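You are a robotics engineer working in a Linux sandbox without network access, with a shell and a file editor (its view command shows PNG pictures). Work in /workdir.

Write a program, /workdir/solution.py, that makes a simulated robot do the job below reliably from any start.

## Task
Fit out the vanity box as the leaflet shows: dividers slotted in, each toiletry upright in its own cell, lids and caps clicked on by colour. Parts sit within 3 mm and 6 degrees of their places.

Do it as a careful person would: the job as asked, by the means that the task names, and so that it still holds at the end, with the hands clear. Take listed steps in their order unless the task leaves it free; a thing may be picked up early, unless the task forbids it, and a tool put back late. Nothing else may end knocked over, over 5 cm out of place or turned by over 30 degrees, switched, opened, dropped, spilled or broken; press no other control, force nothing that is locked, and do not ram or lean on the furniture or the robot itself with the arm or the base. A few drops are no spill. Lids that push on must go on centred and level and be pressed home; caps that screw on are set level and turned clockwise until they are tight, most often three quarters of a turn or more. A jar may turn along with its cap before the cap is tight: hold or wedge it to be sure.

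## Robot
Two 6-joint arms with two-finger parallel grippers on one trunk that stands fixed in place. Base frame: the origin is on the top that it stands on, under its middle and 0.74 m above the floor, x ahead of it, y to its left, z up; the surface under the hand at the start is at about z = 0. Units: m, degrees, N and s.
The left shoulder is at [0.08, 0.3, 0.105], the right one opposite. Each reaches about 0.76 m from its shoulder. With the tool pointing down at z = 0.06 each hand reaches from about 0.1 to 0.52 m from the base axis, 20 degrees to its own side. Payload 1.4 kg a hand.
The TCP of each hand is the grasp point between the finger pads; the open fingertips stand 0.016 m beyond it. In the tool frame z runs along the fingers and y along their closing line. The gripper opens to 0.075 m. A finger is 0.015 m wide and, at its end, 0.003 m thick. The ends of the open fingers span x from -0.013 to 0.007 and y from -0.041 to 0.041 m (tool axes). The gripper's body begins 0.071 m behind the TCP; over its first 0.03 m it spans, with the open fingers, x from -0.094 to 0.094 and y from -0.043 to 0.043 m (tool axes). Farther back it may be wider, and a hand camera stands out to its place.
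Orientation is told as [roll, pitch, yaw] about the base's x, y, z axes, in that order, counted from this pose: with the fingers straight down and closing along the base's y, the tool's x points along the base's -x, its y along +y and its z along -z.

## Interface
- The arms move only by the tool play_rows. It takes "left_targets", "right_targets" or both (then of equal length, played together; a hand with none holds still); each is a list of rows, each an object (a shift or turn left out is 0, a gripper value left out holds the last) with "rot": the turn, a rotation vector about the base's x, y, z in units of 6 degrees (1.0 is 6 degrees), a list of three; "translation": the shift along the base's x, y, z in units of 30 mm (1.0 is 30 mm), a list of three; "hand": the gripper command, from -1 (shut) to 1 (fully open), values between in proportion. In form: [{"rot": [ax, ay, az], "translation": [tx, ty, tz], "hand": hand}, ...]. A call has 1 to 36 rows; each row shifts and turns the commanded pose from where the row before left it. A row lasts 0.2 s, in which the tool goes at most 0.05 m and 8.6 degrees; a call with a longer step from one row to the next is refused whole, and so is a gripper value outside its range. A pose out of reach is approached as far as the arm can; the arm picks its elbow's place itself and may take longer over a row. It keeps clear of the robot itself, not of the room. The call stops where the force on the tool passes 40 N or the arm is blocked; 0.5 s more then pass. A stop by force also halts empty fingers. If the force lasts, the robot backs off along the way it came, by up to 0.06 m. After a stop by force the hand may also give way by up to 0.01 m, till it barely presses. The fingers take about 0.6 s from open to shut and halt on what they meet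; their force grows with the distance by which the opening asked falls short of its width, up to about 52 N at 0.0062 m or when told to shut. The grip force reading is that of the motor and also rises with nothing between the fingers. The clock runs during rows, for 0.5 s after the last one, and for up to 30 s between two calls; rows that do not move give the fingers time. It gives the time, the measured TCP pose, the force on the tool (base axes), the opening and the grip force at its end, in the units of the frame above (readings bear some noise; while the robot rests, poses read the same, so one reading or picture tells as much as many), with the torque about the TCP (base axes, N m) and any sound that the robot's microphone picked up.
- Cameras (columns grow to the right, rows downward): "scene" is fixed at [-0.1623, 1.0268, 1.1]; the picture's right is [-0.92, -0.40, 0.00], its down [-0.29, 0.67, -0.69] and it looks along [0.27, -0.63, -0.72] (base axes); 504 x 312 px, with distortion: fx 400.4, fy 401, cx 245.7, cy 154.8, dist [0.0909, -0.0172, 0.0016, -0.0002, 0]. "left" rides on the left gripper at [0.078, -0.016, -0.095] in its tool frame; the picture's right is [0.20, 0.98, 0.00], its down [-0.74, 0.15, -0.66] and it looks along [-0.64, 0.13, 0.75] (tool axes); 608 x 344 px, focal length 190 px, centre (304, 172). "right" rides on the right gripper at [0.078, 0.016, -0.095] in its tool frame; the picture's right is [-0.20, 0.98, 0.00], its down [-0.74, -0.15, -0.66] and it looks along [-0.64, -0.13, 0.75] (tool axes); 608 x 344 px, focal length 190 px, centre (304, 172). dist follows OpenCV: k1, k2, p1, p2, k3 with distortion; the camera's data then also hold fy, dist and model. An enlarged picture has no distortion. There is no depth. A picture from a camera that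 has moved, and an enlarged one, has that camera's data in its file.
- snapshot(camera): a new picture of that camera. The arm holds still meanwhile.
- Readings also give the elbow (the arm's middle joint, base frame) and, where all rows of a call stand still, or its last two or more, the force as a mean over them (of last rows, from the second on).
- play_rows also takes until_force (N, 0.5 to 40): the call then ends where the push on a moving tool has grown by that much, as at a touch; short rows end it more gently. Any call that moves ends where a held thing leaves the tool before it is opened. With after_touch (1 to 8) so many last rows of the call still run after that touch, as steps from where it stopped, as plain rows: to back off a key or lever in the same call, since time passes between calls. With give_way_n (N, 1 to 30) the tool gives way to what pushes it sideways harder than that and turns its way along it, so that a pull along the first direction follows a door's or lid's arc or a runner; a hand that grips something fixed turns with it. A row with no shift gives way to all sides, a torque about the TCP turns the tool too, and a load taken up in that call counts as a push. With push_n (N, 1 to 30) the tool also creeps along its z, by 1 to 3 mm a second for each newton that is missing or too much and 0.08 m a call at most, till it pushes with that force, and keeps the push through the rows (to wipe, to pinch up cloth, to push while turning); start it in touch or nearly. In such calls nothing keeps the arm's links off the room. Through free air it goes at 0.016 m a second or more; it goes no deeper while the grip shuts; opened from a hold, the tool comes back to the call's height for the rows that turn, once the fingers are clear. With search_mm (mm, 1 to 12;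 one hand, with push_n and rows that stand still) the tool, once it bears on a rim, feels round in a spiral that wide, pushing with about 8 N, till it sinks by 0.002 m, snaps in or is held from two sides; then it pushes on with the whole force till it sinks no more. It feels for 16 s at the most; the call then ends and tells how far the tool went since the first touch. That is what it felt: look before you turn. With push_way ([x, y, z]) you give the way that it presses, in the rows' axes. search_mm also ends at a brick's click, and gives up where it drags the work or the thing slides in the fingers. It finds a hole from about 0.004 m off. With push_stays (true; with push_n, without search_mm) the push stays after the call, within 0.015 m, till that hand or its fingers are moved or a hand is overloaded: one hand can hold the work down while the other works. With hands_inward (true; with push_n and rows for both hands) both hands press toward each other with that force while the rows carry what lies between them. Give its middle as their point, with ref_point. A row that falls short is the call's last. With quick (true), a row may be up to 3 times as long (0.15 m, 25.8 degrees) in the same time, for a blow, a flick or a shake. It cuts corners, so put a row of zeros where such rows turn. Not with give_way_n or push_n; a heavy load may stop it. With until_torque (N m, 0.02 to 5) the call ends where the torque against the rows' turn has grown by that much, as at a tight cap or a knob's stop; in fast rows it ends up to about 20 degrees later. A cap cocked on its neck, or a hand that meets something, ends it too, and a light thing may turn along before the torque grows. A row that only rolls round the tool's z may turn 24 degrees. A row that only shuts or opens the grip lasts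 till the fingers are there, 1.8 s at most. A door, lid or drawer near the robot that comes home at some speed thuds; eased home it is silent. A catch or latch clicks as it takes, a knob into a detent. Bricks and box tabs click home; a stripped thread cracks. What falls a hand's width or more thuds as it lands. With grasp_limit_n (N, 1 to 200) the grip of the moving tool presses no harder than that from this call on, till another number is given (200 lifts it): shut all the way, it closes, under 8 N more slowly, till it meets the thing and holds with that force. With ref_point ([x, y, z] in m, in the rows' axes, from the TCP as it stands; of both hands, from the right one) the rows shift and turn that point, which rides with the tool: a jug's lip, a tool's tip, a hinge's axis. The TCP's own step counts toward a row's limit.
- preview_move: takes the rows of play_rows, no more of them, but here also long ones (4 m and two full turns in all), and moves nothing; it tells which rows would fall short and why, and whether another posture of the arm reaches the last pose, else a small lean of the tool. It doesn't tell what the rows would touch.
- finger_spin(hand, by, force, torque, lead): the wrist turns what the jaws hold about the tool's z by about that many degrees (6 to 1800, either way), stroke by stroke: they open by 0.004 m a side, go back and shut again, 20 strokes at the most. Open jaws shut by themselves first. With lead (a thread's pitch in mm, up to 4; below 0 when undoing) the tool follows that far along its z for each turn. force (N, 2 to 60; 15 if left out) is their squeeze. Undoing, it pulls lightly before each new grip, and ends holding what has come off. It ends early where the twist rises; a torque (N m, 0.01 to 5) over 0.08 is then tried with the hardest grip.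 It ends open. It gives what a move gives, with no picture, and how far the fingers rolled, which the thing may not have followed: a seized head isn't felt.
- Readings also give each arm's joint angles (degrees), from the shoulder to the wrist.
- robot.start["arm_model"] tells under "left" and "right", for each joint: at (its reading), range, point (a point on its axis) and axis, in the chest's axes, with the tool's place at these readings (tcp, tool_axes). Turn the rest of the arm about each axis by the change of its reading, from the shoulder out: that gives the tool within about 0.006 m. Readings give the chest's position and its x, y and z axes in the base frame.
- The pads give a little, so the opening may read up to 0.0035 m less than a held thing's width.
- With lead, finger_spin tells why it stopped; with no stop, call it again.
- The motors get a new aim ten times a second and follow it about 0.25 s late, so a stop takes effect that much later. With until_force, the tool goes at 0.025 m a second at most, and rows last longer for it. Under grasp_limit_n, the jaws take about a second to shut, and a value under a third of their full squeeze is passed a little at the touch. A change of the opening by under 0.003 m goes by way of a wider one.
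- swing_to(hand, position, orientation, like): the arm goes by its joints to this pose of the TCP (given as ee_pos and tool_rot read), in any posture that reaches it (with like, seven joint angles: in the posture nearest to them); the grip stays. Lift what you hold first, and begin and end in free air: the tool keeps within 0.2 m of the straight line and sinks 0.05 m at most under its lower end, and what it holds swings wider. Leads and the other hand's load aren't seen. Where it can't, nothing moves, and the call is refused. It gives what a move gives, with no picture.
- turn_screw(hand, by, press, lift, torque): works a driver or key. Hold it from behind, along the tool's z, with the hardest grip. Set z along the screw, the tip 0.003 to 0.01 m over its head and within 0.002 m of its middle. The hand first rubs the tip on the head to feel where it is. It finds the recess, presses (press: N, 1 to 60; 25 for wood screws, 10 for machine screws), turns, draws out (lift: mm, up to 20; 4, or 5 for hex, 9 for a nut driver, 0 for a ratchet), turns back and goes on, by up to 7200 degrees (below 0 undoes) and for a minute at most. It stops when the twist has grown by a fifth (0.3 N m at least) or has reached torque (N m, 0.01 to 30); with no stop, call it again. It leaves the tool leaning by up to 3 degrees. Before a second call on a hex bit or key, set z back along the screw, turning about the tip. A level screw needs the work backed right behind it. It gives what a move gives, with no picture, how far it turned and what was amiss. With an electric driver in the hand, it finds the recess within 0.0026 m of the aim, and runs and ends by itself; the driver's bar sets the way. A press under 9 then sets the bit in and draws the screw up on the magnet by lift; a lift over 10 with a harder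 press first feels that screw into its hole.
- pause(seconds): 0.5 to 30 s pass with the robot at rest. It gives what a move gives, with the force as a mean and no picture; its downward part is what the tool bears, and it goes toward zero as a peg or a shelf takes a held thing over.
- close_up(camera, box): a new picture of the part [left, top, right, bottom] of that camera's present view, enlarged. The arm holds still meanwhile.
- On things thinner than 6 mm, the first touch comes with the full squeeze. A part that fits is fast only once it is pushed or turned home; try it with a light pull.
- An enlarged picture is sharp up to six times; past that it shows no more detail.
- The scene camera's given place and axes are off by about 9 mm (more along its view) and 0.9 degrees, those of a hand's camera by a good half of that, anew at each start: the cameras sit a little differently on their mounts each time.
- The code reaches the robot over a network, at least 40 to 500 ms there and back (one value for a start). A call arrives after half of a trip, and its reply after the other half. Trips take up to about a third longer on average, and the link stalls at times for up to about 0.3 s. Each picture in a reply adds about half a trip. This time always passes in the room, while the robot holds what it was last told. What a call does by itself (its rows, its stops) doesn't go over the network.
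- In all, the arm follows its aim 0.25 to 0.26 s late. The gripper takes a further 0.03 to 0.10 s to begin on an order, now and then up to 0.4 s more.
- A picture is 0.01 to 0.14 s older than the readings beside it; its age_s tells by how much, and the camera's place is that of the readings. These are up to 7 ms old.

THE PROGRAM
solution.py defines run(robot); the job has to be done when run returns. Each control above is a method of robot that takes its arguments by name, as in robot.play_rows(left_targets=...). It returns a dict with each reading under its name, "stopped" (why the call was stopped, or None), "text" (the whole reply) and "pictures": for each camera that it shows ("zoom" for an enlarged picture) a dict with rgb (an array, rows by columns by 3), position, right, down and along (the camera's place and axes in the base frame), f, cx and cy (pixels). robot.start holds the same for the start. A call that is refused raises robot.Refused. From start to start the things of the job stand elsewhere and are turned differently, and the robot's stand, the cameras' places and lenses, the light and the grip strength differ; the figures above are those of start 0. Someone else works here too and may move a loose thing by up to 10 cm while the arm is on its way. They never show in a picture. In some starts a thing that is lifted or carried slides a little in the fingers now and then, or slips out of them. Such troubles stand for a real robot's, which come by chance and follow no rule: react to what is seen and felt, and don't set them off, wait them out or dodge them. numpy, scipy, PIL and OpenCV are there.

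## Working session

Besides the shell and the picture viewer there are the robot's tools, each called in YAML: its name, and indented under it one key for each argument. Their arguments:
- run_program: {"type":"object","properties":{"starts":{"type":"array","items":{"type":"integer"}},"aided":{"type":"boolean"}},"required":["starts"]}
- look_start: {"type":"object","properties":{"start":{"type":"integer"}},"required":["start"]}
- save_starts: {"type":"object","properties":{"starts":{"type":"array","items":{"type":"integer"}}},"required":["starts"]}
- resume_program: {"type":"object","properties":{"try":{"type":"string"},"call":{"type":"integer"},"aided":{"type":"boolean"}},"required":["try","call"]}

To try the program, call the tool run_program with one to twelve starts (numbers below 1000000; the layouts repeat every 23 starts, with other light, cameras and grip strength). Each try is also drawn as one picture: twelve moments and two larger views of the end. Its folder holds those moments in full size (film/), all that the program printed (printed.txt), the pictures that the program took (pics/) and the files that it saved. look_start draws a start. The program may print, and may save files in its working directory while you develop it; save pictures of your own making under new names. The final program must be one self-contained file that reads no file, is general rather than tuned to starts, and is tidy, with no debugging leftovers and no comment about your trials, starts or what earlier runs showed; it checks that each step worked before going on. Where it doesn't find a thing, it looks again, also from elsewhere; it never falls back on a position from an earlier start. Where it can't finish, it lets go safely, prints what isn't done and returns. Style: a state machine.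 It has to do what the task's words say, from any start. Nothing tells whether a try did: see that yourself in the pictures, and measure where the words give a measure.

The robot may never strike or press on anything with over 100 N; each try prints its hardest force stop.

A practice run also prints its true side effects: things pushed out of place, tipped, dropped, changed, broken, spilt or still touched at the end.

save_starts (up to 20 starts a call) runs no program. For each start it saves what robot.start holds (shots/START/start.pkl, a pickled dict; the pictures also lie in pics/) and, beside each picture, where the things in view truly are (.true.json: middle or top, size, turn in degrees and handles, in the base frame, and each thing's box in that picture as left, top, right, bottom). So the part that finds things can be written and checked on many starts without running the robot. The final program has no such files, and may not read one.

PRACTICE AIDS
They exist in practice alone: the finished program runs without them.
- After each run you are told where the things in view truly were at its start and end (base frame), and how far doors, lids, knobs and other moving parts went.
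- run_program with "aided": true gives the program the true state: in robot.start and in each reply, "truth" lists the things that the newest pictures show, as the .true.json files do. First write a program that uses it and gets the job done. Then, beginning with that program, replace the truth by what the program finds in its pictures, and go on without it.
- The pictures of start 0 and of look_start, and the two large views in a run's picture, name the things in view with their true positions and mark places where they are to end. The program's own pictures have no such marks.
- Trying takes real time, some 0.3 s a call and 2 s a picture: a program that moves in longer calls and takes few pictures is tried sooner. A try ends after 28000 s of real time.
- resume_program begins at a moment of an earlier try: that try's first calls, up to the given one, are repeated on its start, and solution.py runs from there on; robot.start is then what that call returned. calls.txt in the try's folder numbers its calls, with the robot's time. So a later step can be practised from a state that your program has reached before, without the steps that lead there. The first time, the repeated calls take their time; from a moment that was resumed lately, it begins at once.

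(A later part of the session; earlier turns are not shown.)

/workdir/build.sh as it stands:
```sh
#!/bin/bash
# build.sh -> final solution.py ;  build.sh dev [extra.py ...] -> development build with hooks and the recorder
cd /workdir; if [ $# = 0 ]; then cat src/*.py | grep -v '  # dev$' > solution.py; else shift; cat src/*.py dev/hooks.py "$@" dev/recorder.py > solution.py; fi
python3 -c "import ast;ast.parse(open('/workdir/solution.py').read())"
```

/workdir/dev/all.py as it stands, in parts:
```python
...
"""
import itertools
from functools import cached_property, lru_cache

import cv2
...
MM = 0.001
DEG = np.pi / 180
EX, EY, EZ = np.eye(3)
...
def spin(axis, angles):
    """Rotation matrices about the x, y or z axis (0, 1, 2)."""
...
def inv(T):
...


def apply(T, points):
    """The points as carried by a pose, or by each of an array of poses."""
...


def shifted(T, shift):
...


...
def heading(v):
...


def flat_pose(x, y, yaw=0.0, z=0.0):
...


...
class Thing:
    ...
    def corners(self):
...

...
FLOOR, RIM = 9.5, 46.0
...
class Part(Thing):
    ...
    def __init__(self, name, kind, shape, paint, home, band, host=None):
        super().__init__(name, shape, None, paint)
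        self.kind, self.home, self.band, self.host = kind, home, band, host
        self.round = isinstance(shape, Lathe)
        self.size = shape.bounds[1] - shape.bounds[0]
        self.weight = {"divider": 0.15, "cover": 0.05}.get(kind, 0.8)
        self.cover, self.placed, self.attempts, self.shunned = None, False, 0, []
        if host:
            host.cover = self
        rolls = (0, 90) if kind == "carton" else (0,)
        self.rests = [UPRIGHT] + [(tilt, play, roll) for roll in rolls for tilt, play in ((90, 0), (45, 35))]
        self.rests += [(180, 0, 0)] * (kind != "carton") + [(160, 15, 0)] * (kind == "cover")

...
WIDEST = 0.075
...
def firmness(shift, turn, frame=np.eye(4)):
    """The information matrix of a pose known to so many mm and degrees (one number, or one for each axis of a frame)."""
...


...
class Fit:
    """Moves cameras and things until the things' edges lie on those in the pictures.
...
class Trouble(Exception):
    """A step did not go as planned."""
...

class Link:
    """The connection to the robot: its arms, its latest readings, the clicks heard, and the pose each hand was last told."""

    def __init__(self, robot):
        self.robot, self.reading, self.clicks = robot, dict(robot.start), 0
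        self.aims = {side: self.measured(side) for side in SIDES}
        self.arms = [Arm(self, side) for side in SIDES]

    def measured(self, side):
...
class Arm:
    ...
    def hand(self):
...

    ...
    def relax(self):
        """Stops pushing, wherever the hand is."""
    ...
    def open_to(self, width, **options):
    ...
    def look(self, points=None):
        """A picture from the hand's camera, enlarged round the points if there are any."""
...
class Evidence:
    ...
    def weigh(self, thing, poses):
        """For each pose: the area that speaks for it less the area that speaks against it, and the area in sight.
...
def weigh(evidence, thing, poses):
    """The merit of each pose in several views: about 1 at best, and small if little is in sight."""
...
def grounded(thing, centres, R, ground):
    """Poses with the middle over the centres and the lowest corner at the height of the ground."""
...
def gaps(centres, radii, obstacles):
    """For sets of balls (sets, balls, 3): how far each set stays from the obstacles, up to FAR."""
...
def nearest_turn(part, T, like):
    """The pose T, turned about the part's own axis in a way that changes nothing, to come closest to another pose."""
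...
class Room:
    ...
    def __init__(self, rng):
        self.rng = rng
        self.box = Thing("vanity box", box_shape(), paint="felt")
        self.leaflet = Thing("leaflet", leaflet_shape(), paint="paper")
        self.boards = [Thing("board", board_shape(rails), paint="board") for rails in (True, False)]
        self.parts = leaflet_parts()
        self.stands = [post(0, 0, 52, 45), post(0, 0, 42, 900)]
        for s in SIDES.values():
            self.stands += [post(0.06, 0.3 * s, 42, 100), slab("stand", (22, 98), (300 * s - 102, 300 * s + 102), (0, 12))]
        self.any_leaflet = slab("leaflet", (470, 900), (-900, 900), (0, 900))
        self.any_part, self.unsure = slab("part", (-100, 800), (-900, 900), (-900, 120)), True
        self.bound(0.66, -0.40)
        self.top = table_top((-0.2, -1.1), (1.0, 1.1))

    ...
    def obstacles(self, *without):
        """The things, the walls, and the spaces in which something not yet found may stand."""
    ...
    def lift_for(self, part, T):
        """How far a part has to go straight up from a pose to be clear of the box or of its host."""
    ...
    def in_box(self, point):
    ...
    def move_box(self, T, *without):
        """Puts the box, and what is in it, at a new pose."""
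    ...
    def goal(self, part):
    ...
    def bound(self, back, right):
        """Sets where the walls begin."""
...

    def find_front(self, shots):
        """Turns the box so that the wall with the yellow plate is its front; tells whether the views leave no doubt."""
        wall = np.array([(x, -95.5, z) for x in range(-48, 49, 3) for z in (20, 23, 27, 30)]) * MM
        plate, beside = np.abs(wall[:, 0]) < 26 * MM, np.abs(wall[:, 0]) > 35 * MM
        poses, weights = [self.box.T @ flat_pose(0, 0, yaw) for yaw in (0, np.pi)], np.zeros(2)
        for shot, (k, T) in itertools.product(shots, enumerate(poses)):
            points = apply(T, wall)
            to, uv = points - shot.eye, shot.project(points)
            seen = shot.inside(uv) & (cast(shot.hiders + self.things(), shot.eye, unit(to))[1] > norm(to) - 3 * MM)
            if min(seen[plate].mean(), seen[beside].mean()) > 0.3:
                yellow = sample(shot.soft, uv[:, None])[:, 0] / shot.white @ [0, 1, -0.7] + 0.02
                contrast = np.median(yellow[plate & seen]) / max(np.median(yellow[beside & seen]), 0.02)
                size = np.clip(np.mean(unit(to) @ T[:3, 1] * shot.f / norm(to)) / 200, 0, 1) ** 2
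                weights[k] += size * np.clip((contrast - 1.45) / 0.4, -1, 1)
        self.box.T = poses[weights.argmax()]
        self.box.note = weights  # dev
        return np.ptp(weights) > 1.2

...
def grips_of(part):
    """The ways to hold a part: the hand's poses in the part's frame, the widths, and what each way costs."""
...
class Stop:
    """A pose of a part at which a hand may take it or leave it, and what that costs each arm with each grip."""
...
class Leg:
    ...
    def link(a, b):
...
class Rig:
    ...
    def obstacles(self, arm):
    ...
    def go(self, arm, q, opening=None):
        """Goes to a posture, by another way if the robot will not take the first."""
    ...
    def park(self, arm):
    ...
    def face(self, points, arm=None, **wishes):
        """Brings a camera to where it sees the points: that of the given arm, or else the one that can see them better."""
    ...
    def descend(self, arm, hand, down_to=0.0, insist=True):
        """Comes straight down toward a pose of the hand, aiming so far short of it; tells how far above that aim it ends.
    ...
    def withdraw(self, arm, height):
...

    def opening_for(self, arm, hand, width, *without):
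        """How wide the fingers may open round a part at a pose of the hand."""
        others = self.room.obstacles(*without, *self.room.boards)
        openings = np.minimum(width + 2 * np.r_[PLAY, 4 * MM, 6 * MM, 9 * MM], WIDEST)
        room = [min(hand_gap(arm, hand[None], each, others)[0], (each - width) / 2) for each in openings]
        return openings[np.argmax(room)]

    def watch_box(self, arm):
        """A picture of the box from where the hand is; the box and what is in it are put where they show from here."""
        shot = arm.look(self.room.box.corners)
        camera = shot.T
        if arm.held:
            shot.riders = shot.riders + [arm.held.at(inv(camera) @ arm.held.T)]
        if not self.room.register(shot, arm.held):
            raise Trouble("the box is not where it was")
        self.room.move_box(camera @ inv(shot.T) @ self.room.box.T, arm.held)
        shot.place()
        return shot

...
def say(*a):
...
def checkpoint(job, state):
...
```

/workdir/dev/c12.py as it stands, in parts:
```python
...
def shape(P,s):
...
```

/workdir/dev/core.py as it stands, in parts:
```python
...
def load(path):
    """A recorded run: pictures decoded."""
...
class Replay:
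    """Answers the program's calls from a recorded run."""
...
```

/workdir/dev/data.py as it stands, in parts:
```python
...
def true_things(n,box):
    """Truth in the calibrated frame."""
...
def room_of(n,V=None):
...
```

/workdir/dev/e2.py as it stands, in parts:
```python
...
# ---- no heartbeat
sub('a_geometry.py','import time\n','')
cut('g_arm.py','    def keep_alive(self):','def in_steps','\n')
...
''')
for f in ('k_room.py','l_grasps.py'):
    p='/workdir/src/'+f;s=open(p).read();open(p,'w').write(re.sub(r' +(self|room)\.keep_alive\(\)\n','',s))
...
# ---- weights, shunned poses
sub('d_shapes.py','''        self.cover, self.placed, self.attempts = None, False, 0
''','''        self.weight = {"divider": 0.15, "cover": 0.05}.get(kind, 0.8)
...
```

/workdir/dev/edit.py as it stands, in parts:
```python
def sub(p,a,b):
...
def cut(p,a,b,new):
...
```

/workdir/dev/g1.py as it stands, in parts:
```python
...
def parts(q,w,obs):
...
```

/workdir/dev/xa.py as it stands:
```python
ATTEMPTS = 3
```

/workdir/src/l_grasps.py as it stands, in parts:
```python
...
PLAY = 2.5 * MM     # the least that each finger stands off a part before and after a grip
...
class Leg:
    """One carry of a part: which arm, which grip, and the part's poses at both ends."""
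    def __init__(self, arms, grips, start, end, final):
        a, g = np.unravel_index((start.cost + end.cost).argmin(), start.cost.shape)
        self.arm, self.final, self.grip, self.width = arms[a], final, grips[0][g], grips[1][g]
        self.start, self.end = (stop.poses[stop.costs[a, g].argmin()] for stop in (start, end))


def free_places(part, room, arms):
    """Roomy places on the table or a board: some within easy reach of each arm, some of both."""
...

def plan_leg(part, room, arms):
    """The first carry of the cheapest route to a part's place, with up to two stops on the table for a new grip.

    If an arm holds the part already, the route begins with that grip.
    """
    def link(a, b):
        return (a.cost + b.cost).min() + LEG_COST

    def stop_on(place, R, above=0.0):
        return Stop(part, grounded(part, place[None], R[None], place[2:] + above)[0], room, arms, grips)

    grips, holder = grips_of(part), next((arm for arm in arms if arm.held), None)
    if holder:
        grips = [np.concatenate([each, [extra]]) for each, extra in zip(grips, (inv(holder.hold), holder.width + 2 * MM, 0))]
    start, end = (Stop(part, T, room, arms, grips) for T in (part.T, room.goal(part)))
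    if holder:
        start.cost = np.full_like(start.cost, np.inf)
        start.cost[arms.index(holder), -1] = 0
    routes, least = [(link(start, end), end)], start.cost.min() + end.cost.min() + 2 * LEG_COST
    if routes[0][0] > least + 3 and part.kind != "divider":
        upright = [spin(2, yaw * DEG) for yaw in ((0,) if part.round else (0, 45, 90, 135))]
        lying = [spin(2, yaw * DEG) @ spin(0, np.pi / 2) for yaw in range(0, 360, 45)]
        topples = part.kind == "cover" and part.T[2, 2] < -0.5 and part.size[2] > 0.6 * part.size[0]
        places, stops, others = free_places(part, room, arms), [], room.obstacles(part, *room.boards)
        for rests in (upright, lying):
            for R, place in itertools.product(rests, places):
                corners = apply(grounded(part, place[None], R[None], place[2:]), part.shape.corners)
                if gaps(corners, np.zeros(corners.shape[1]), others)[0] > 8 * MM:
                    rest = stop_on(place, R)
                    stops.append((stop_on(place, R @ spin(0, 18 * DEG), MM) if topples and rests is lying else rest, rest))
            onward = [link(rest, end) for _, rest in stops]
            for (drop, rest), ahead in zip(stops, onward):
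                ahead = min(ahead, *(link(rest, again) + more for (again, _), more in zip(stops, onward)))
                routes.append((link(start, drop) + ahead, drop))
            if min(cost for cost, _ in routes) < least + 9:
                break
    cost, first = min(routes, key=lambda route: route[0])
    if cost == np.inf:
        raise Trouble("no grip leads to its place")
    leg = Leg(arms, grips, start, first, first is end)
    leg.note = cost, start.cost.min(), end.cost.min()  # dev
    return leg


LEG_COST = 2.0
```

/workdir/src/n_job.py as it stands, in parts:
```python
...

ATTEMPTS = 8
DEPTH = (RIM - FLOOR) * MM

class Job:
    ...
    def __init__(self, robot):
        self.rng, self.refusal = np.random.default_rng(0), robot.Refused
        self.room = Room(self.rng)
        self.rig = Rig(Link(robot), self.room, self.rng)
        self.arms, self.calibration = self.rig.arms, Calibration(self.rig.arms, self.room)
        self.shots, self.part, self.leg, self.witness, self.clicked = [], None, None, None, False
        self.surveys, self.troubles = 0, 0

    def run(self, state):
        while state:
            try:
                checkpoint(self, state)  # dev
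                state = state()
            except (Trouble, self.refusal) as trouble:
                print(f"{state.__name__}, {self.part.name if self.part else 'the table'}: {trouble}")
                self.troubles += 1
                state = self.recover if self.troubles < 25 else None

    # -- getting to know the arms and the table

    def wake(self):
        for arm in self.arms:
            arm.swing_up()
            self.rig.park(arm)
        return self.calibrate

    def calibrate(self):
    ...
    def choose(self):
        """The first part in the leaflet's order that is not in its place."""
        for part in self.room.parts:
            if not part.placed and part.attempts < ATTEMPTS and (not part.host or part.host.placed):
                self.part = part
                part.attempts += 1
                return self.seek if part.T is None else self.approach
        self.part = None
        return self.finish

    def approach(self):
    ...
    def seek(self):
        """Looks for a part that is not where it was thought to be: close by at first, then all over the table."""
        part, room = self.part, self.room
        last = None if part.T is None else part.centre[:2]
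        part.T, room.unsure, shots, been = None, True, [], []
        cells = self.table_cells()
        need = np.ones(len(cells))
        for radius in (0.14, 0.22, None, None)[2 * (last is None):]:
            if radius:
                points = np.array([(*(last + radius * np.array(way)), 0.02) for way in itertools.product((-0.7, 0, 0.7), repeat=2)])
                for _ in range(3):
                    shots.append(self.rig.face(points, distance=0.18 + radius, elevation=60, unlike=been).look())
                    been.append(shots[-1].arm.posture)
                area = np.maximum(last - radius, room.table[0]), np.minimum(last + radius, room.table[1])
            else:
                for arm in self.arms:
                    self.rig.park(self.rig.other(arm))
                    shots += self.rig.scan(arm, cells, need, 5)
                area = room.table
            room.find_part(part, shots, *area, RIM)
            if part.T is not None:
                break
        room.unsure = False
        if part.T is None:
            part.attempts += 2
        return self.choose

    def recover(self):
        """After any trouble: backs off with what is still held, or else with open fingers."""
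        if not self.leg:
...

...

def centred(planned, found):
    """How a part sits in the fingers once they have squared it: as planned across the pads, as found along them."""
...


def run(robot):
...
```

```bash
cd /workdir/dev; cat data.py; cat > p3.py <<'EOF'
from data import *
for n,name in ((10,'face clay lid'),(13,'balm lid')):
    D=load(f'/workdir/runs/{"014" if n in (0,1,2,3,4,5,6,7,8,10,11) else "015"}_start{n}');link=Link(Replay(D));arms=link.arms
    for a,e in zip(arms,D['notes'][-1]['errors']): a.errors=e
    R=room_of(n);b,P,M=true_things(n,R.box.T);R.box.T=b.T;R.unsure=False
    for p,q in zip(R.parts[4:],P[4:]):
        if p.name==name: print(n,name,'survey',None if p.T is None else (p.T[:3,3],p.T[:3,2]),'true',None if q.T is None else (q.T[:3,3],q.T[:3,2]))
        if q.T is not None:
            p.T=q.T;z=p.corners[:,2].min();p.T=shifted(p.T,EZ*((0.008 if z>0.004 else 0)-z))
    for p in R.parts:
        if p.name==name:
            g=grips_of(p);s=Stop(p,p.T,R,arms,g);e=Stop(p,R.goal(p),R,arms,g)
            print(p.T[:3,3],p.T[:3,2],'boards',[b.T[:3,3] for b in R.boards],'box',R.box.T[:3,3],'goal',R.goal(p)[:3,3]);print('start',np.isfinite(s.cost).sum(1),'end',np.isfinite(e.cost).sum(1), R.back, R.right)
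            break
        p.T=R.goal(p)
EOF
python3 p3.py
```

```text
from core import *
def survey(n):
    D=load(f'/workdir/runs/{"014" if n in (0,1,2,3,4,5,6,7,8,10,11) else "015"}_start{n}')
    link=Link(Replay(D));arms={a.side:a for a in link.arms};end=D['notes'][-1];V=[]
    for a,e,w in zip(arms.values(),end['errors'],end['white']): a.errors,a.white=e,w
    for k in D['notes'][:-1]:
        v=Shot(list(D['log'][k['call']][2]['pictures'].values())[0],arms[k['side']]);v.stance={arms[s]:x for s,x in k['stance'].items()};v.place();V.append(v)
    return V,end['box'],arms
def true_things(n,box):
    """Truth in the calibrated frame."""
    from mock import truth_pose
    T=truth(n);P=leaflet_parts();b=Thing('vanity box',box_shape());b.T=truth_pose(next(t for t in T if t['name']=='vanity box'),b)
    flip=abs(wrap(heading(box[:,0])-heading(b.T[:,0])))>np.pi/2
    M=box@pose(R=rot(EZ*np.pi*flip))@inv(b.T);b.T=M@b.T
    for t in T:
        p=next((p for p in P if p.name==t['name'] and p.T is None),None)
        if p: p.T=M@truth_pose(t,p)
    return b,P,M
def room_of(n,V=None):
    D=pickle.load(open(f'/workdir/dev/room{n}.pkl','rb'));R=Room(np.random.default_rng(0));R.bound(D['back'],D['right'])
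    for x,T in zip([R.box,R.leaflet]+R.boards+R.parts,D['T']): x.T=T
    return R
10 face clay lid survey (array([ 0.161, -0.345,  0.013]), array([-0.002, -0.001, -1.   ])) true None
[ 0.161 -0.345  0.013] [-0.002 -0.001 -1.   ] boards [array([ 0.363,  0.481, -0.   ]), array([ 0.348, -0.176,  0.   ])] box [0.336 0.173 0.   ] goal [0.417 0.149 0.056]
start [0 1] end [26 10] 0.75 -0.49202284460290235
13 balm lid survey (array([ 0.154, -0.317,  0.002]), array([-0.187,  0.   ,  0.982])) true None
[ 0.154 -0.317  0.002] [-0.187  0.     0.982] boards [array([ 0.339,  0.238, -0.   ]), array([ 0.333, -0.367,  0.   ])] box [ 0.33  -0.042  0.   ] goal [ 0.273 -0.043  0.056]
start [0 0] end [33 33] 0.73 -0.6769794387125998
```

```bash
cd /workdir/dev; timeout 500 python3 t4.py 13 0 4 8 2>&1 | cut -c1-170 | tail -70
```

```text
on floor [-0.1 -0.2 -1.5  0.   0.  -0.1]
== check
register 0.88/2582 [ 0.1  0.3 -0.1 -0.  -0.  -0.1]
register 0.89/2685 [-0. -0.  0. -0.  0.  0.]
inspect ['0.88/1880']
check True [ 0.  -0.2 -1.5  0.  -0.  -0. ] 
== choose
== approach
rose water cap right final [5.  1.1 1.4] lean -16 [ 3.  0. 20.]
recognise ['0.47/885/0.80/t0', '0.47/888/0.84/t0', '0.07/605/0.89/t86', '0.23/860/0.83/t180', '0.08/685/0.78/t87', '0.24/868/0.81/t180']
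off plan [-0.   0.   0.1  0.   0.1 -0. ]
== grasp
grasp miss [-0.  -0.   0.1  0.1  0.4  0. ] opening 42
width -0.9
== carry
== press_on
register 0.95/3193 [ 0.   0.2  0.  -0.1  0.  -0. ]
register 0.95/1461 [ 0.1 -0.4  0.4  0.1  0.1  0. ]
held ['0.84/1095', '0.96/1475'] [-0.1 -0.1 -0.   0.6 -0.   0.2]
host [-0.1 -0.1 -1.4 -0.   0.   0. ]
line up 16 [-0.2  0.4  0.2  0.1  0.1 -0. ]
register 0.95/3259 [-0.  -0.1 -0.1  0.   0.   0. ]
register 0.95/1454 [-0.  -0.4  0.4  0.1  0.1  0. ]
held ['0.83/1058', '0.97/1168'] [-0.  -0.  -0.   0.1 -0.1  0.1]
host [-0.1 -0.1 -1.5  0.  -0.  -0. ]
line up 14 [ 0.1 -0.1  0.1 -0.2  0.1 -0.1]
seated 0.4 [-0.   0.  -0.6 -0.1 -0.1 -0. ] 0
press 5 [ -3.1 -10.3 -20.9  -4.3   1.5  -0.3] [0, 0, 0] 0
== check
register 0.96/3466 [ 0.1 -0.3  0.1  0.1  0.  -0. ]
register 0.94/1383 [-0.   0.   0.1 -0.   0.1  0.1]
inspect ['0.09/1578', '0.83/1262']
check False [ 10.6  -6.3 -21.1  -2.5  -3.8   0. ] 
== choose
== approach
rose water cap left final [4.8 1.4 1.4] lean 16 [-3.  0. 20.]
recognise ['0.92/440/0.00/t4']
off plan [-0.2  0.   0.3  0.3 -0.2  0. ]
== grasp
grasp miss [-0.1  0.1  0.2 -0.2 -0.1  0.2] opening 42
width -1.0
== carry
== press_on
register 0.97/2808 [ 0.1  0.2 -0.1 -0.  -0.  -0. ]
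register 0.92/1483 [ 0.2 -0.   0.5  0.   0.1  0. ]
held ['0.94/700', '0.91/1685'] [ 0.   0.   0.2 -0.1 -0.   0. ]
host [-0.1 -0.1 -1.4  0.   0.   0. ]
line up 16 [ 0.1  0.2 -0.1 -0.  -0.  -0. ]
register 0.96/2881 [-0.1 -0.3  0.2  0.1  0.   0.1]
register 0.92/1493 [-0.1  0.4  0.5 -0.1  0.1 -0.1]
held ['0.95/660', '0.92/1438'] [-0.1 -0.   0.1  0.1 -0.  -0. ]
host [-0.1 -0.2 -1.4  0.   0.  -0. ]
line up 14 [ 0.1 -0.   0.1 -0.1  0.2 -0.1]
seated 0.1 [ 0.1  0.2 -0.9 -0.1  0.  -0.1] 0
press 5 [ -5.5   4.9 -15.3   2.    2.4   0. ] [0, 0, 0] 0
== check
register 0.97/2973 [-0.   0.3 -0.2 -0.1 -0.1 -0.1]
register 0.92/1483 [0.3 0.  0.5 0.  0.2 0. ]
inspect ['0.04/1228', '0.93/1147']
check False [ -8.4   0.1 -15.5  -0.1   3.1   0. ] 
== choose
== approach
rose water cap left final [4.9 1.5 1.4] lean 16 [-3.  0. 20.]
recognise ['0.84/442/-0.09/t3']
== seek
== choose
== seek
== choose
== finish
Not done: long divider, long divider, short divider, short divider, hair oil bottle, talc tin, hair oil cap, rose water cap, cotton bud tub, sandal soap carton, henna car
```

```bash
cd /workdir/dev; cat edit.py; cat > e3.py <<'EOF'
from edit import *
J='n_job'
sub(J,'''        self.surveys, self.troubles = 0, 0
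''','''        self.surveys, self.troubles, self.interrupted = 0, 0, None
''')
cut(J,'''    def run(self, state):''','''    # -- getting to know''','''    def run(self, state):
        while state:
            try:
                checkpoint(self, state)  # dev
                state = state()
            except (Trouble, self.refusal) as trouble:
                print(f"{state.__name__}, {self.part.name if self.part else 'the table'}: {trouble}")
                say("TROUBLE", trouble)  # dev
                self.troubles += 1
                self.room.box_lost |= isinstance(trouble, BoxLost)
                self.interrupted = self.interrupted if state == self.recover else state
                state = self.recover if self.troubles < TROUBLES + 8 else self.give_up

''')
sub(J,'''ATTEMPTS = 8
''','''ATTEMPTS, TROUBLES = 8, 30
''')
sub(J,'''        for part in self.room.parts:
            if not part.placed and part.attempts < ATTEMPTS and (not part.host or part.host.placed):
                self.part = part
                part.attempts += 1
                return self.seek if part.T is None else self.approach
        self.part = None
        return self.finish
''','''        self.part = self.leg = None
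        for part in self.room.parts:
            if not part.placed and self.worth_trying(part) and (not part.host or part.host.placed):
                self.part = part
                part.attempts += 1
                return self.seek if part.T is None else self.approach
        return self.finish

    def worth_trying(self, part):
        return part.attempts < ATTEMPTS and self.troubles < TROUBLES
''')
cut(J,'''    def recover(self):''','''def centred(''','''    def seek_box(self):
        """Finds the box anew, with the camera of a free hand."""
        room, been = self.room, []
        rim = np.array([(x, y, RIM * MM) for x in (-0.17, 0, 0.17) for y in (-0.17, 0, 0.17)])
        for _ in range(4):
            for arm in self.arms:
                if not arm.held:
                    shot = self.rig.face(apply(room.box.T, rim), arm, distance=0.36, unlike=been).look()
                    been.append(arm.posture)
                    if room.find_box(shot, *(each.held for each in self.arms)):
                        return self.recover
        raise Trouble("the box does not show")

    def recover(self):
        """After any trouble: backs off with what is still held, or else with open fingers."""
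        for arm in self.arms:
            arm.relax()
        if not self.leg:
            return self.choose if self.part else self.interrupted
        part, leg, arm = self.part, self.leg, self.leg.arm
        if arm.held:
            arm.open_to(0)
            if arm.width < max(MM, leg.width - 6 * MM):
                arm.held = None
                part.lost = True
        if self.interrupted != self.seek_box:
            part.shunned.append((arm, (leg.end if arm.held else leg.start) @ leg.grip))
        if arm.held:
            self.rig.back_off(arm, self.room.lift_for(part, part.T))
        elif arm.hand[2, 3] < 0.13:
            arm.open_to(min(WIDEST, max(arm.width, leg.width + 2 * PLAY)))
            self.rig.back_off(arm, 0.05)
        if self.room.box_lost:
            return self.seek_box
        return self.replan if arm.held else self.seek if part.lost else self.choose

    def replan(self):
        """Tries again with the part as it is held, but by way of a new grip if that has failed before."""
        part, arm = self.part, self.leg.arm
        part.attempts += 1
        self.leg.retries += 1
        if self.leg.retries == 1 or part.kind == "divider" and self.worth_trying(part):
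            self.leg.end = nearest_turn(part, self.room.goal(part), self.leg.end) if self.leg.final else self.leg.end
        else:
            self.leg = plan_leg(part, self.room, self.arms)
        return self.carry

    def finish(self):
        for arm in self.arms:
            self.rig.park(arm)
        return self.report

    def give_up(self):
        """Lowers whatever is held until it meets something, and lets it go."""
        for arm in self.arms:
            with suppress(Trouble, self.refusal):
                if arm.held:
                    self.rig.descend(arm, arm.hand, 4 * MM - arm.held.corners[:, 2].min(), False)
            with suppress(Trouble, self.refusal):
                arm.held = None
                arm.relax()
                arm.open_to(WIDEST)
                self.rig.withdraw(arm, 0.08)
        return self.report

    def report(self):
        missing = [part.name for part in self.room.parts if not part.placed]
        print("Not done: " + ", ".join(missing) if missing else "The vanity box is fitted out.")


''')
sub(J,'''        part.T, room.unsure, shots, been = None, True, [], []
''','''        part.T, part.lost, room.unsure, shots, been = None, False, True, [], []
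''')
sub(J,'''                return self.seek if part.T is None else self.approach''','''                return self.seek if part.T is None or part.lost else self.approach''')
sub('a_geometry','''import itertools
''','''import itertools
from contextlib import suppress
''')
sub('d_shapes','''self.cover, self.placed, self.attempts, self.shunned = None, False, 0, []''','''self.cover, self.placed, self.lost, self.attempts, self.shunned = None, False, False, 0, []''')
sub('g_arm','''class Link:''','''class BoxLost(Trouble):
    """The box does not show where it was."""


class Link:''')
sub('m_rig','''raise Trouble("the box is not where it was")''','''raise BoxLost("the box is not where it was")''')
sub('m_rig','''    def opening_for(''','''    def back_off(self, arm, height):
        """Withdraws as far as the robot will."""
        for share in (1, 0.5, 0.2):
            with suppress(OutOfBounds):
                return self.withdraw(arm, share * height)

    def opening_for(''')
sub('k_room','''        self.bound(0.66, -0.40)
''','''        self.box_lost = False
        self.bound(0.66, -0.40)
''')
sub('k_room','''    def find_front(self, shots):''','''    def find_box(self, shot, *without):
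        """Seeks the box, with what is in it, round where it was; tells whether it shows."""
        within = [part for part in self.parts if part.T is not None and part not in without and self.in_box(part.centre)]
        marks = [self.box] + [part for part in within if part.kind == "divider" and part.placed]
        camera, found = shot.T, [(0.45, None)]
        moves = [flat_pose(*xy, yaw * DEG) for xy in itertools.product(np.arange(-0.1, 0.101, 0.008), repeat=2) for yaw in range(-30, 31, 6)]
        poses = self.box.T @ np.array(moves)
        evidence = self.evidence([shot], self.box, *within)
        merit = np.concatenate([weigh(evidence, self.box, batch) for batch in np.array_split(poses, 20)])
        for T in [self.box.T, *poses[np.argsort(-merit)[:24:3]]]:
            shot.T = self.box.T @ inv(T) @ camera
            fit = Fit([shot], marks + within[len(marks) - 1:], {shot: firmness(15, 3)}, marks, ((1, 7), (1, 4), (0, 5), (0, 2.5)))
            found.append((fit.share[self.box] * (fit.length[self.box] > 200), camera @ inv(shot.T) @ self.box.T))
        shot.T, T = camera, max(found, key=lambda each: each[0])[1]
        if T is not None:
            self.move_box(flat_pose(*T[:2, 3], heading(T[:, 0])), *without)
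            self.box_lost = False
        return T is not None

    def find_front(self, shots):''')
sub('l_grasps','''        self.start, self.end = (stop''','''        self.retries = 0
        self.start, self.end = (stop''')
cut('l_grasps','''def plan_leg(part''','''LEG_COST = 2.0''','''def plan_leg(part, room, arms):
    """The first carry of the cheapest route to a part's place, with up to two stops on the table for a new grip.

    If an arm holds the part already, it is the carry to such a stop.
    """
    def link(a, b):
        return (a.cost + b.cost).min() + LEG_COST

    def stop_on(place, R, above=0.0):
        return Stop(part, grounded(part, place[None], R[None], place[2:] + above)[0], room, arms, grips)

    grips, holder = grips_of(part), next((arm for arm in arms if arm.held), None)
    if holder:
        grips = [np.concatenate([each, [extra]]) for each, extra in zip(grips, (inv(holder.hold), holder.width + 2 * MM, 0))]
    start, end = (Stop(part, T, room, arms, grips) for T in (part.T, room.goal(part)))
    if holder:
        start.cost = np.full_like(start.cost, np.inf)
        start.cost[arms.index(holder), -1] = 0
    routes, least = [(np.inf if holder else link(start, end), end)], start.cost.min() + end.cost.min() + 2 * LEG_COST
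    if holder or routes[0][0] > least + 3 and part.kind != "divider":
        upright = [spin(2, yaw * DEG) for yaw in ((0,) if part.round else (0, 45, 90, 135))]
        lying = [spin(2, yaw * DEG) @ spin(0, np.pi / 2) for yaw in range(0, 360, 45)]
        topples = part.kind == "cover" and part.T[2, 2] < -0.5 and part.size[2] > 0.6 * part.size[0]
        places, stops, others = free_places(part, room, arms), [], room.obstacles(part, *room.boards)
        for rests in (upright, lying):
            for R, place in itertools.product(rests, places):
                corners = apply(grounded(part, place[None], R[None], place[2:]), part.shape.corners)
                if gaps(corners, np.zeros(corners.shape[1]), others)[0] > 8 * MM:
                    rest = stop_on(place, R)
                    stops.append((stop_on(place, R @ spin(0, 18 * DEG), MM) if topples and rests is lying else rest, rest))
            onward = [link(rest, end) for _, rest in stops]
            for (drop, rest), ahead in zip(stops, onward):
                ahead = min(ahead, *(link(rest, again) + more for (again, _), more in zip(stops, onward)))
                routes.append((link(start, drop) + (min(ahead, 30) if holder else ahead), drop))
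            if min(cost for cost, _ in routes) < least + 9:
                break
    cost, first = min(routes, key=lambda route: route[0])
    if cost == np.inf:
        raise Trouble("no grip leads to its place")
    leg = Leg(arms, grips, start, first, first is end)
    leg.note = cost, start.cost.min(), end.cost.min()  # dev
    return leg


''')
EOF
python3 e3.py; cd ..; ./build.sh dev dev/xa.py; grep -n "LEG_COST = " -B3 -A3 src/l_grasps.py; grep -n "def centred" -B3 -A2 src/n_job.py
```

```text
def sub(p,a,b):
    p='/workdir/src/'+p;s=open(p).read();assert s.count(a)==1,(p,s.count(a),a[:60]);open(p,'w').write(s.replace(a,b))
def cut(p,a,b,new):
    p='/workdir/src/'+p;s=open(p).read();i=s.index(a);j=s.index(b,i) if b else len(s);open(p,'w').write(s[:i]+new+s[j:])
148-    return leg
149-
150-
151:LEG_COST = 2.0
351-        print("Not done: " + ", ".join(missing) if missing else "The vanity box is fitted out.")
352-
353-
354:def centred(planned, found):
355-    """How a part sits in the fingers once they have squared it: as planned across the pads, as found along them."""
356-    twist = twist_to(planned, found)Traceback (most recent call last):
  File "/workdir/dev/e3.py", line 3, in <module>
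    sub(J,'''        self.surveys, self.troubles = 0, 0
    ~~~^^^^^^^^^^^^^^^^^^^^^^^^^^^^^^^^^^^^^^^^^^^^^^^^
    ''','''        self.surveys, self.troubles, self.interrupted = 0, 0, None
    ^^^^^^^^^^^^^^^^^^^^^^^^^^^^^^^^^^^^^^^^^^^^^^^^^^^^^^^^^^^^^^^^^^^^^^^^^
    ''')
    ^^^^
  File "/workdir/dev/edit.py", line 2, in sub
    p='/workdir/src/'+p;s=open(p).read();assert s.count(a)==1,(p,s.count(a),a[:60]);open(p,'w').write(s.replace(a,b))
                          ~~~~^^^
FileNotFoundError: [Errno 2] No such file or directory: '/workdir/src/n_job'
```

```bash
cd /workdir/dev; cat > edit.py <<'EOF'
def path(p): return '/workdir/src/'+p+('' if p.endswith('.py') else '.py')
def sub(p,a,b):
    p=path(p);s=open(p).read();assert s.count(a)==1,(p,s.count(a),a[:60]);open(p,'w').write(s.replace(a,b))
def cut(p,a,b,new):
    p=path(p);s=open(p).read();i=s.index(a);j=s.index(b,i) if b else len(s);open(p,'w').write(s[:i]+new+s[j:])
EOF
cd /workdir; git init -q 2>/dev/null; printf 'runs\nshots\n*.pkl\n*.png\n*.bin\nstart0\n__pycache__\n' > .gitignore; git add -A >/dev/null 2>&1; git -c user.name=me -c user.email=me@x commit -qm "before recovery" 2>&1 | tail -1; cd dev; python3 e3.py; cd ..; ./build.sh dev dev/xa.py; cat dev/xa.py; cd dev; timeout 500 python3 t4.py 13 0 4 2>&1 | cut -c1-170 | tail -12
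```

```text
bash: line 191: git: command not found
ATTEMPTS = 3
held ['0.89/1370'] [ 0. -0. -0.  0. -0. -0.]
line up 4 [ 0.1 -0.3  1.5 -0.  -0.  -0.1]
on floor [-0.1 -0.2 -1.5  0.   0.  -0.1]
== check
register 0.88/2582 [ 0.1  0.3 -0.1 -0.  -0.  -0.1]
register 0.89/2685 [-0. -0.  0. -0.  0.  0.]
inspect ['0.88/1880']
check True [ 0.  -0.2 -1.5  0.  -0.  -0. ] 
== choose
== finish
== report
Not done: long divider, long divider, short divider, short divider, hair oil bottle, talc tin, hair oil cap, rose water cap, cotton bud tub, sandal soap carton, henna car
```

run_program:
  starts: [1,14,20,22]
  aided: true

```text
start 1: the program ran to its end; ended at 1852 s after 1291 calls; force stops 1, the hardest at 40 N; side effects: none; picture: runs/023_start1/film.png
truly, at the start (base frame, m): vanity box middle [0.294, -0.012, 0.023], turned -93.0 degrees; long divider middle [0.163, 0.285, 0.025], turned -90.0 degrees; short divider middle [0.263, 0.285, 0.025], turned -90.0 degrees; long divider middle [0.213, 0.285, 0.025], turned -90.0 degrees; short divider middle [0.313, 0.285, 0.025], turned -90.0 degrees; rose water bottle middle [0.125, 0.492, 0.042], turned 111.0 degrees; hair oil bottle middle [0.356, 0.376, 0.055], turned 111.0 degrees; talc tin middle [0.098, 0.102, 0.051], turned -125.0 degrees; cotton bud tub middle [0.437, -0.11, 0.04], turned 9.0 degrees; sandal soap carton middle [0.476, -0.298, 0.037], turned -101.0 degrees; henna carton middle [0.377, -0.226, 0.046], turned 70.0 degrees; cold cream pot middle [0.076, -0.068, 0.028], turned 92.0 degrees; balm pot middle [0.063, -0.465, 0.028], turned 111.0 degrees; face clay pot middle [0.564, -0.356, 0.028], turned 74.0 degrees; rose water cap middle [0.268, -0.412, 0.018], turned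 -54.0 degrees; hair oil cap middle [0.224, -0.251, 0.018], turned -36.0 degrees
truly, at the end (base frame, m): vanity box middle [0.295, -0.012, 0.023], turned -93.0 degrees; long divider middle [0.323, -0.013, 0.027], turned -93.0 degrees; short divider middle [0.296, 0.019, 0.027], turned -3.0 degrees; long divider middle [0.266, -0.01, 0.027], turned -93.0 degrees; short divider middle [0.293, -0.043, 0.027], turned -3.0 degrees; rose water bottle middle [0.566, 0.405, 0.022], turned 12.0 degrees; talc tin middle [0.348, -0.077, 0.061], turned -169.0 degrees; cotton bud tub middle [0.296, 0.05, 0.05], turned -141.0 degrees; sandal soap carton middle [0.295, -0.013, 0.043], turned -93.0 degrees; henna carton middle [0.292, -0.076, 0.048], turned 88.0 degrees; cold cream pot middle [0.281, 0.002, 0.109], turned 89.0 degrees; face clay pot middle [0.235, -0.07, 0.038], turned 107.0 degrees; rose water cap middle [0.152, 0.095, 0.014], turned 87.0 degrees; cold cream lid middle [0.281, 0.002, 0.083], turned 43.0 degrees; balm lid middle [0.15, -0.265, 0.015], turned -168.0 degrees; vanity box leaflet middle [0.581, 0.023, 0.133], turned -90.0 degrees
ks in its slots
slot_in, short divider: it sticks in its slots
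press_on, hair oil cap: the part does not show in the fingers
press_on, hair oil cap: the part does not show in the fingers
carry, hair oil cap: something holds the hand back
carry, hair oil cap: something holds the hand back
carry, hair oil cap: something holds the hand back
carry, hair oil cap: something holds the hand back
   [659] stopped: stopped in row 3 (right hand): the arm was blocked; the commanded pose is now the measured one
press_on, rose water cap: stopped in row 3 (right hand): the arm was blocked; the commanded pose is now the measured one
press_on, rose water cap: the part does not show in the fingers
press_on, rose water cap: the part does not show in the fingers
   [754] stopped: stopped in row 22 (left hand): the force on the tool passed its limit at 40 N (the readings are from after the
carry, rose water cap: stopped in row 22 (left hand): the force on the tool passed its limit at 40 N (the readings are from after the stop); the commanded pose is now the measured one
carry, rose water cap: something holds the hand back
carry, cold cream pot: no clear way
approach, cold cream lid: the robot would not get there
press_on, cold cream lid: the part does not show in the fingers
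press_on, cold cream lid: the part does not show in the fingers
replan, cold cream lid: no grip leads to its place
replan, cold cream lid: no grip leads to its place
replan, cold cream lid: no grip leads to its place
replan, cold cream lid: no grip leads to its place
replan, cold cream lid: no grip leads to its place
replan, cold cream lid: no grip leads to its place
replan, cold cream lid: no grip leads to its place
replan, cold cream lid: no grip leads to its place
replan, cold cream lid: no grip leads to its place
replan, cold cream lid: no grip leads to its place
replan, cold cream lid: no grip leads to its place
replan, cold cream lid: no grip leads to its place
replan, cold cream lid: no grip leads to its place
replan, cold cream lid: no grip leads to its place
replan, cold cream lid: no grip leads to its place
replan, cold cream lid: no grip leads to its place
replan, cold cream lid: no grip leads to its place
replan, cold cream lid: no grip leads to its place
replan, cold cream lid: no grip leads to its place
replan, cold cream lid: no grip leads to its place
Not done: hair oil cap, rose water cap, cotton bud tub, cold cream lid, balm lid, face clay lid
calls 1291 pics 300 real 3138 cpu 506 MB 403

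start 14: the program ran to its end; ended at 1585 s after 955 calls; force stops 0; side effects: none; picture: runs/023_start14/film.png
truly, at the start (base frame, m): vanity box middle [0.347, -0.164, 0.023], turned 175.0 degrees; long divider middle [0.201, 0.147, 0.025], turned -91.0 degrees; short divider middle [0.301, 0.145, 0.025], turned -91.0 degrees; long divider middle [0.251, 0.146, 0.025], turned -91.0 degrees; short divider middle [0.351, 0.144, 0.025], turned -91.0 degrees; rose water bottle middle [0.644, 0.18, 0.042], turned -97.0 degrees; hair oil bottle middle [0.326, -0.022, 0.047], turned 89.0 degrees; talc tin middle [0.161, -0.096, 0.051], turned -105.0 degrees; cotton bud tub middle [0.461, -0.345, 0.048], turned 32.0 degrees; sandal soap carton middle [0.488, -0.585, 0.041], turned 24.0 degrees; henna carton middle [0.558, -0.385, 0.038], turned -60.0 degrees; cold cream pot middle [0.412, -0.62, 0.032], turned 87.0 degrees; balm pot middle [0.148, -0.268, 0.028], turned 105.0 degrees; face clay pot middle [0.225, -0.538, 0.036], turned -129.0 degrees; rose water cap middle [0.366, -0.694, 0.01], turned 166.0 degrees; hair oil cap middle [0.335, -0.483, 0.018], turned 95.0 degrees
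truly, at the end (base frame, m): vanity box middle [0.347, -0.164, 0.023], turned 175.0 degrees; long divider middle [0.345, -0.192, 0.027], turned 175.0 degrees; short divider middle [0.378, -0.166, 0.027], turned -95.0 degrees; long divider middle [0.35, -0.135, 0.027], turned 175.0 degrees; short divider middle [0.315, -0.161, 0.027], turned -95.0 degrees; rose water bottle middle [0.097, 0.092, 0.042], turned 66.0 degrees; hair oil bottle middle [0.345, -0.395, 0.03], turned -2.0 degrees; talc tin middle [0.28, -0.214, 0.061], turned -143.0 degrees; cotton bud tub middle [0.411, -0.169, 0.05], turned 51.0 degrees; sandal soap carton middle [0.348, -0.165, 0.043], turned 175.0 degrees; henna carton middle [0.188, -0.05, 0.038], turned 47.0 degrees; cold cream pot middle [0.413, -0.621, 0.032], turned 86.0 degrees; balm pot middle [0.148, -0.268, 0.028], turned 105.0 degrees; face clay pot middle [0.226, -0.539, 0.036], turned -129.0 degrees; rose water cap middle [0.39, -0.462, 0.018], turned 65.0 degrees; hair oil cap middle [0.111, -0.079, 0.01], turned 68.0 degrees
press_on, hair oil cap: the part does not show in the fingers
press_on, hair oil cap: the part does not show in the fingers
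carry, hair oil cap: something holds the hand back
carry, hair oil cap: something holds the hand back
carry, hair oil cap: something holds the hand back
carry, hair oil cap: something holds the hand back
carry, hair oil cap: something holds the hand back
carry, hair oil cap: something holds the hand back
carry, hair oil cap: something holds the hand back
carry, hair oil cap: something holds the hand back
press_on, rose water cap: the part does not show in the fingers
press_on, rose water cap: the part does not show in the fingers
carry, rose water cap: something holds the hand back
carry, rose water cap: something holds the hand back
carry, rose water cap: something holds the hand back
carry, rose water cap: something holds the hand back
carry, rose water cap: something holds the hand back
carry, rose water cap: something holds the hand back
carry, rose water cap: something holds the hand back
carry, rose water cap: something holds the hand back
carry, rose water cap: something holds the hand back
carry, rose water cap: something holds the hand back
carry, rose water cap: something holds the hand back
carry, rose water cap: something holds the hand back
carry, rose water cap: something holds the hand back
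carry, rose water cap: something holds the hand back
carry, rose water cap: something holds the hand back
carry, rose water cap: something holds the hand back
stand_in, henna carton: the part does not show in the fingers
stand_in, henna carton: the box is not where it was
Not done: hair oil cap, rose water cap, henna carton, cold cream pot, balm pot, face clay pot, cold cream lid, balm lid, face clay lid
calls 955 pics 209 real 2590 cpu 290 MB 410

start 20: the program ran to its end; ended at 1878 s after 1312 calls; force stops 0; side effects: none; picture: runs/023_start20/film.png
truly, at the start (base frame, m): vanity box middle [0.291, 0.172, 0.023], turned -90.0 degrees; long divider middle [0.213, 0.435, 0.025], turned -90.0 degrees; short divider middle [0.313, 0.435, 0.025], turned -90.0 degrees; long divider middle [0.263, 0.435, 0.025], turned -90.0 degrees; short divider middle [0.363, 0.435, 0.025], turned -90.0 degrees; rose water bottle middle [0.589, 0.496, 0.042], turned -163.0 degrees; hair oil bottle middle [0.145, 0.528, 0.047], turned -15.0 degrees; talc tin middle [0.478, 0.095, 0.051], turned 171.0 degrees; cotton bud tub middle [0.1, 0.111, 0.04], turned 94.0 degrees; sandal soap carton middle [0.445, -0.272, 0.041], turned 148.0 degrees; henna carton middle [0.305, -0.065, 0.046], turned -20.0 degrees; cold cream pot middle [0.489, -0.191, 0.036], turned -48.0 degrees; balm pot middle [0.252, -0.335, 0.028], turned -79.0 degrees; face clay pot middle [0.34, -0.173, 0.036], turned 43.0 degrees; rose water cap middle [0.267, -0.256, 0.018], turned 54.0 degrees; hair oil cap middle [0.262, -0.18, 0.018], turned 109.0 degrees
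truly, at the end (base frame, m): vanity box middle [0.291, 0.172, 0.023], turned -90.0 degrees; long divider middle [0.319, 0.172, 0.027], turned 90.0 degrees; short divider middle [0.291, 0.203, 0.027], turned -180.0 degrees; long divider middle [0.262, 0.172, 0.027], turned 90.0 degrees; short divider middle [0.291, 0.141, 0.027], turned -180.0 degrees; rose water bottle middle [0.359, 0.018, 0.022], turned 0.0 degrees; cotton bud tub middle [0.291, 0.235, 0.05], turned 33.0 degrees; sandal soap carton middle [0.291, 0.173, 0.043], turned -90.0 degrees; henna carton middle [0.287, 0.111, 0.048], turned -89.0 degrees; cold cream pot middle [0.234, 0.234, 0.038], turned -9.0 degrees; balm pot middle [0.234, 0.17, 0.038], turned -109.0 degrees; face clay pot middle [0.234, 0.107, 0.038], turned 50.0 degrees; rose water cap middle [0.013, 0.637, 0.01], turned -16.0 degrees; cold cream lid middle [0.098, -0.041, 0.007], turned 87.0 degrees; balm lid middle [0.234, 0.17, 0.064], turned -74.0 degrees; face clay lid middle [0.166, -0.275, 0.011], turned -140.0 degrees
slot_in, long divider: it sticks in its slots
press_on, hair oil cap: the part does not show in the fingers
press_on, rose water cap: the part does not show in the fingers
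press_on, rose water cap: the part does not show in the fingers
carry, rose water cap: something holds the hand back
carry, rose water cap: something holds the hand back
carry, rose water cap: something holds the hand back
carry, rose water cap: something holds the hand back
carry, henna carton: something holds the hand back
carry, cold cream pot: something holds the hand back
recover, cold cream pot: something holds the hand back
recover, cold cream pot: something holds the hand back
stand_in, cold cream pot: the part does not show in the fingers
approach, cold cream lid: no grip leads to its place
approach, cold cream lid: no grip leads to its place
approach, cold cream lid: no grip leads to its place
press_on, balm lid: the part does not show in the fingers
Not done: hair oil cap, rose water cap, sandal soap carton, face clay pot, cold cream lid, balm lid, face clay lid
calls 1312 pics 337 real 2791 cpu 269 MB 397

start 22: the program ran to its end; ended at 2856 s after 1356 calls; force stops 0; side effects: none; picture: runs/023_start22/film.png
truly, at the start (base frame, m): vanity box middle [0.312, -0.186, 0.023], turned -59.0 degrees; long divider middle [0.15, 0.112, 0.025], turned -92.0 degrees; short divider middle [0.25, 0.109, 0.025], turned -92.0 degrees; long divider middle [0.2, 0.11, 0.025], turned -92.0 degrees; short divider middle [0.3, 0.107, 0.025], turned -92.0 degrees; rose water bottle middle [0.557, 0.081, 0.042], turned 86.0 degrees; hair oil bottle middle [0.359, 0.011, 0.055], turned -52.0 degrees; talc tin middle [0.394, 0.185, 0.059], turned 9.0 degrees; cotton bud tub middle [0.432, -0.47, 0.048], turned -29.0 degrees; sandal soap carton middle [0.482, -0.59, 0.037], turned -6.0 degrees; henna carton middle [0.507, -0.66, 0.038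], turned 179.0 degrees; cold cream pot middle [0.407, -0.748, 0.028], turned 92.0 degrees; balm pot middle [0.29, -0.418, 0.036], turned 114.0 degrees; face clay pot middle [0.068, -0.565, 0.028], turned 154.0 degrees; rose water cap middle [0.273, -0.58, 0.018], turned -51.0 degrees; hair oil cap middle [0.265, -0.494, 0.018], turned 87.0 degrees
truly, at the end (base frame, m): vanity box middle [0.312, -0.186, 0.023], turned -59.0 degrees; long divider middle [0.15, 0.112, 0.025], turned -92.0 degrees; short divider middle [0.25, 0.109, 0.025], turned -92.0 degrees; long divider middle [0.2, 0.11, 0.025], turned -92.0 degrees; short divider middle [0.3, 0.107, 0.025], turned -92.0 degrees; rose water bottle middle [0.557, 0.081, 0.042], turned 86.0 degrees; hair oil bottle middle [0.359, 0.011, 0.055], turned -52.0 degrees; talc tin middle [0.394, 0.185, 0.059], turned 9.0 degrees; cotton bud tub middle [0.432, -0.47, 0.048], turned -29.0 degrees; sandal soap carton middle [0.482, -0.59, 0.037], turned -6.0 degrees; henna carton middle [0.507, -0.66, 0.038], turned 179.0 degrees; cold cream pot middle [0.407, -0.748, 0.028], turned 92.0 degrees; balm pot middle [0.29, -0.418, 0.036], turned 114.0 degrees; face clay pot middle [0.068, -0.565, 0.028], turned 154.0 degrees; rose water cap middle [0.273, -0.58, 0.018], turned -51.0 degrees; hair oil cap middle [0.265, -0.494, 0.018], turned 87.0 degrees
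survey, the table: the leaflet or a board does not show
survey, the table: the leaflet or a board does not show
survey, the table: the leaflet or a board does not show
survey, the table: the leaflet or a board does not show
survey, the table: the leaflet or a board does not show
survey, the table: the leaflet or a board does not show
survey, the table: the leaflet or a board does not show
survey, the table: the leaflet or a board does not show
survey, the table: the leaflet or a board does not show
survey, the table: the leaflet or a board does not show
survey, the table: the leaflet or a board does not show
survey, the table: the leaflet or a board does not show
survey, the table: the leaflet or a board does not show
survey, the table: the leaflet or a board does not show
survey, the table: the leaflet or a board does not show
survey, the table: the leaflet or a board does not show
survey, the table: the leaflet or a board does not show
survey, the table: the leaflet or a board does not show
survey, the table: the leaflet or a board does not show
survey, the table: the leaflet or a board does not show
survey, the table: the leaflet or a board does not show
survey, the table: the leaflet or a board does not show
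survey, the table: the leaflet or a board does not show
survey, the table: the leaflet or a board does not show
survey, the table: the leaflet or a board does not show
survey, the table: the leaflet or a board does not show
survey, the table: the leaflet or a board does not show
survey, the table: the leaflet or a board does not show
survey, the table: the leaflet or a board does not show
survey, the table: the leaflet or a board does not show
survey, the table: the leaflet or a board does not show
survey, the table: the leaflet or a board does not show
survey, the table: the leaflet or a board does not show
survey, the table: the leaflet or a board does not show
survey, the table: the leaflet or a board does not show
survey, the table: the leaflet or a board does not show
survey, the table: the leaflet or a board does not show
survey, the table: the leaflet or a board does not show
Not done: long divider, long divider, short divider, short divider, rose water bottle, hair oil bottle, talc tin, hair oil cap, rose water cap, cotton bud tub, sandal soap carton, henna carton, cold cream pot, balm pot, face clay pot, cold cream lid, balm lid, face clay lid
calls 1356 pics 352 real 3303 cpu 642 MB 2213
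```

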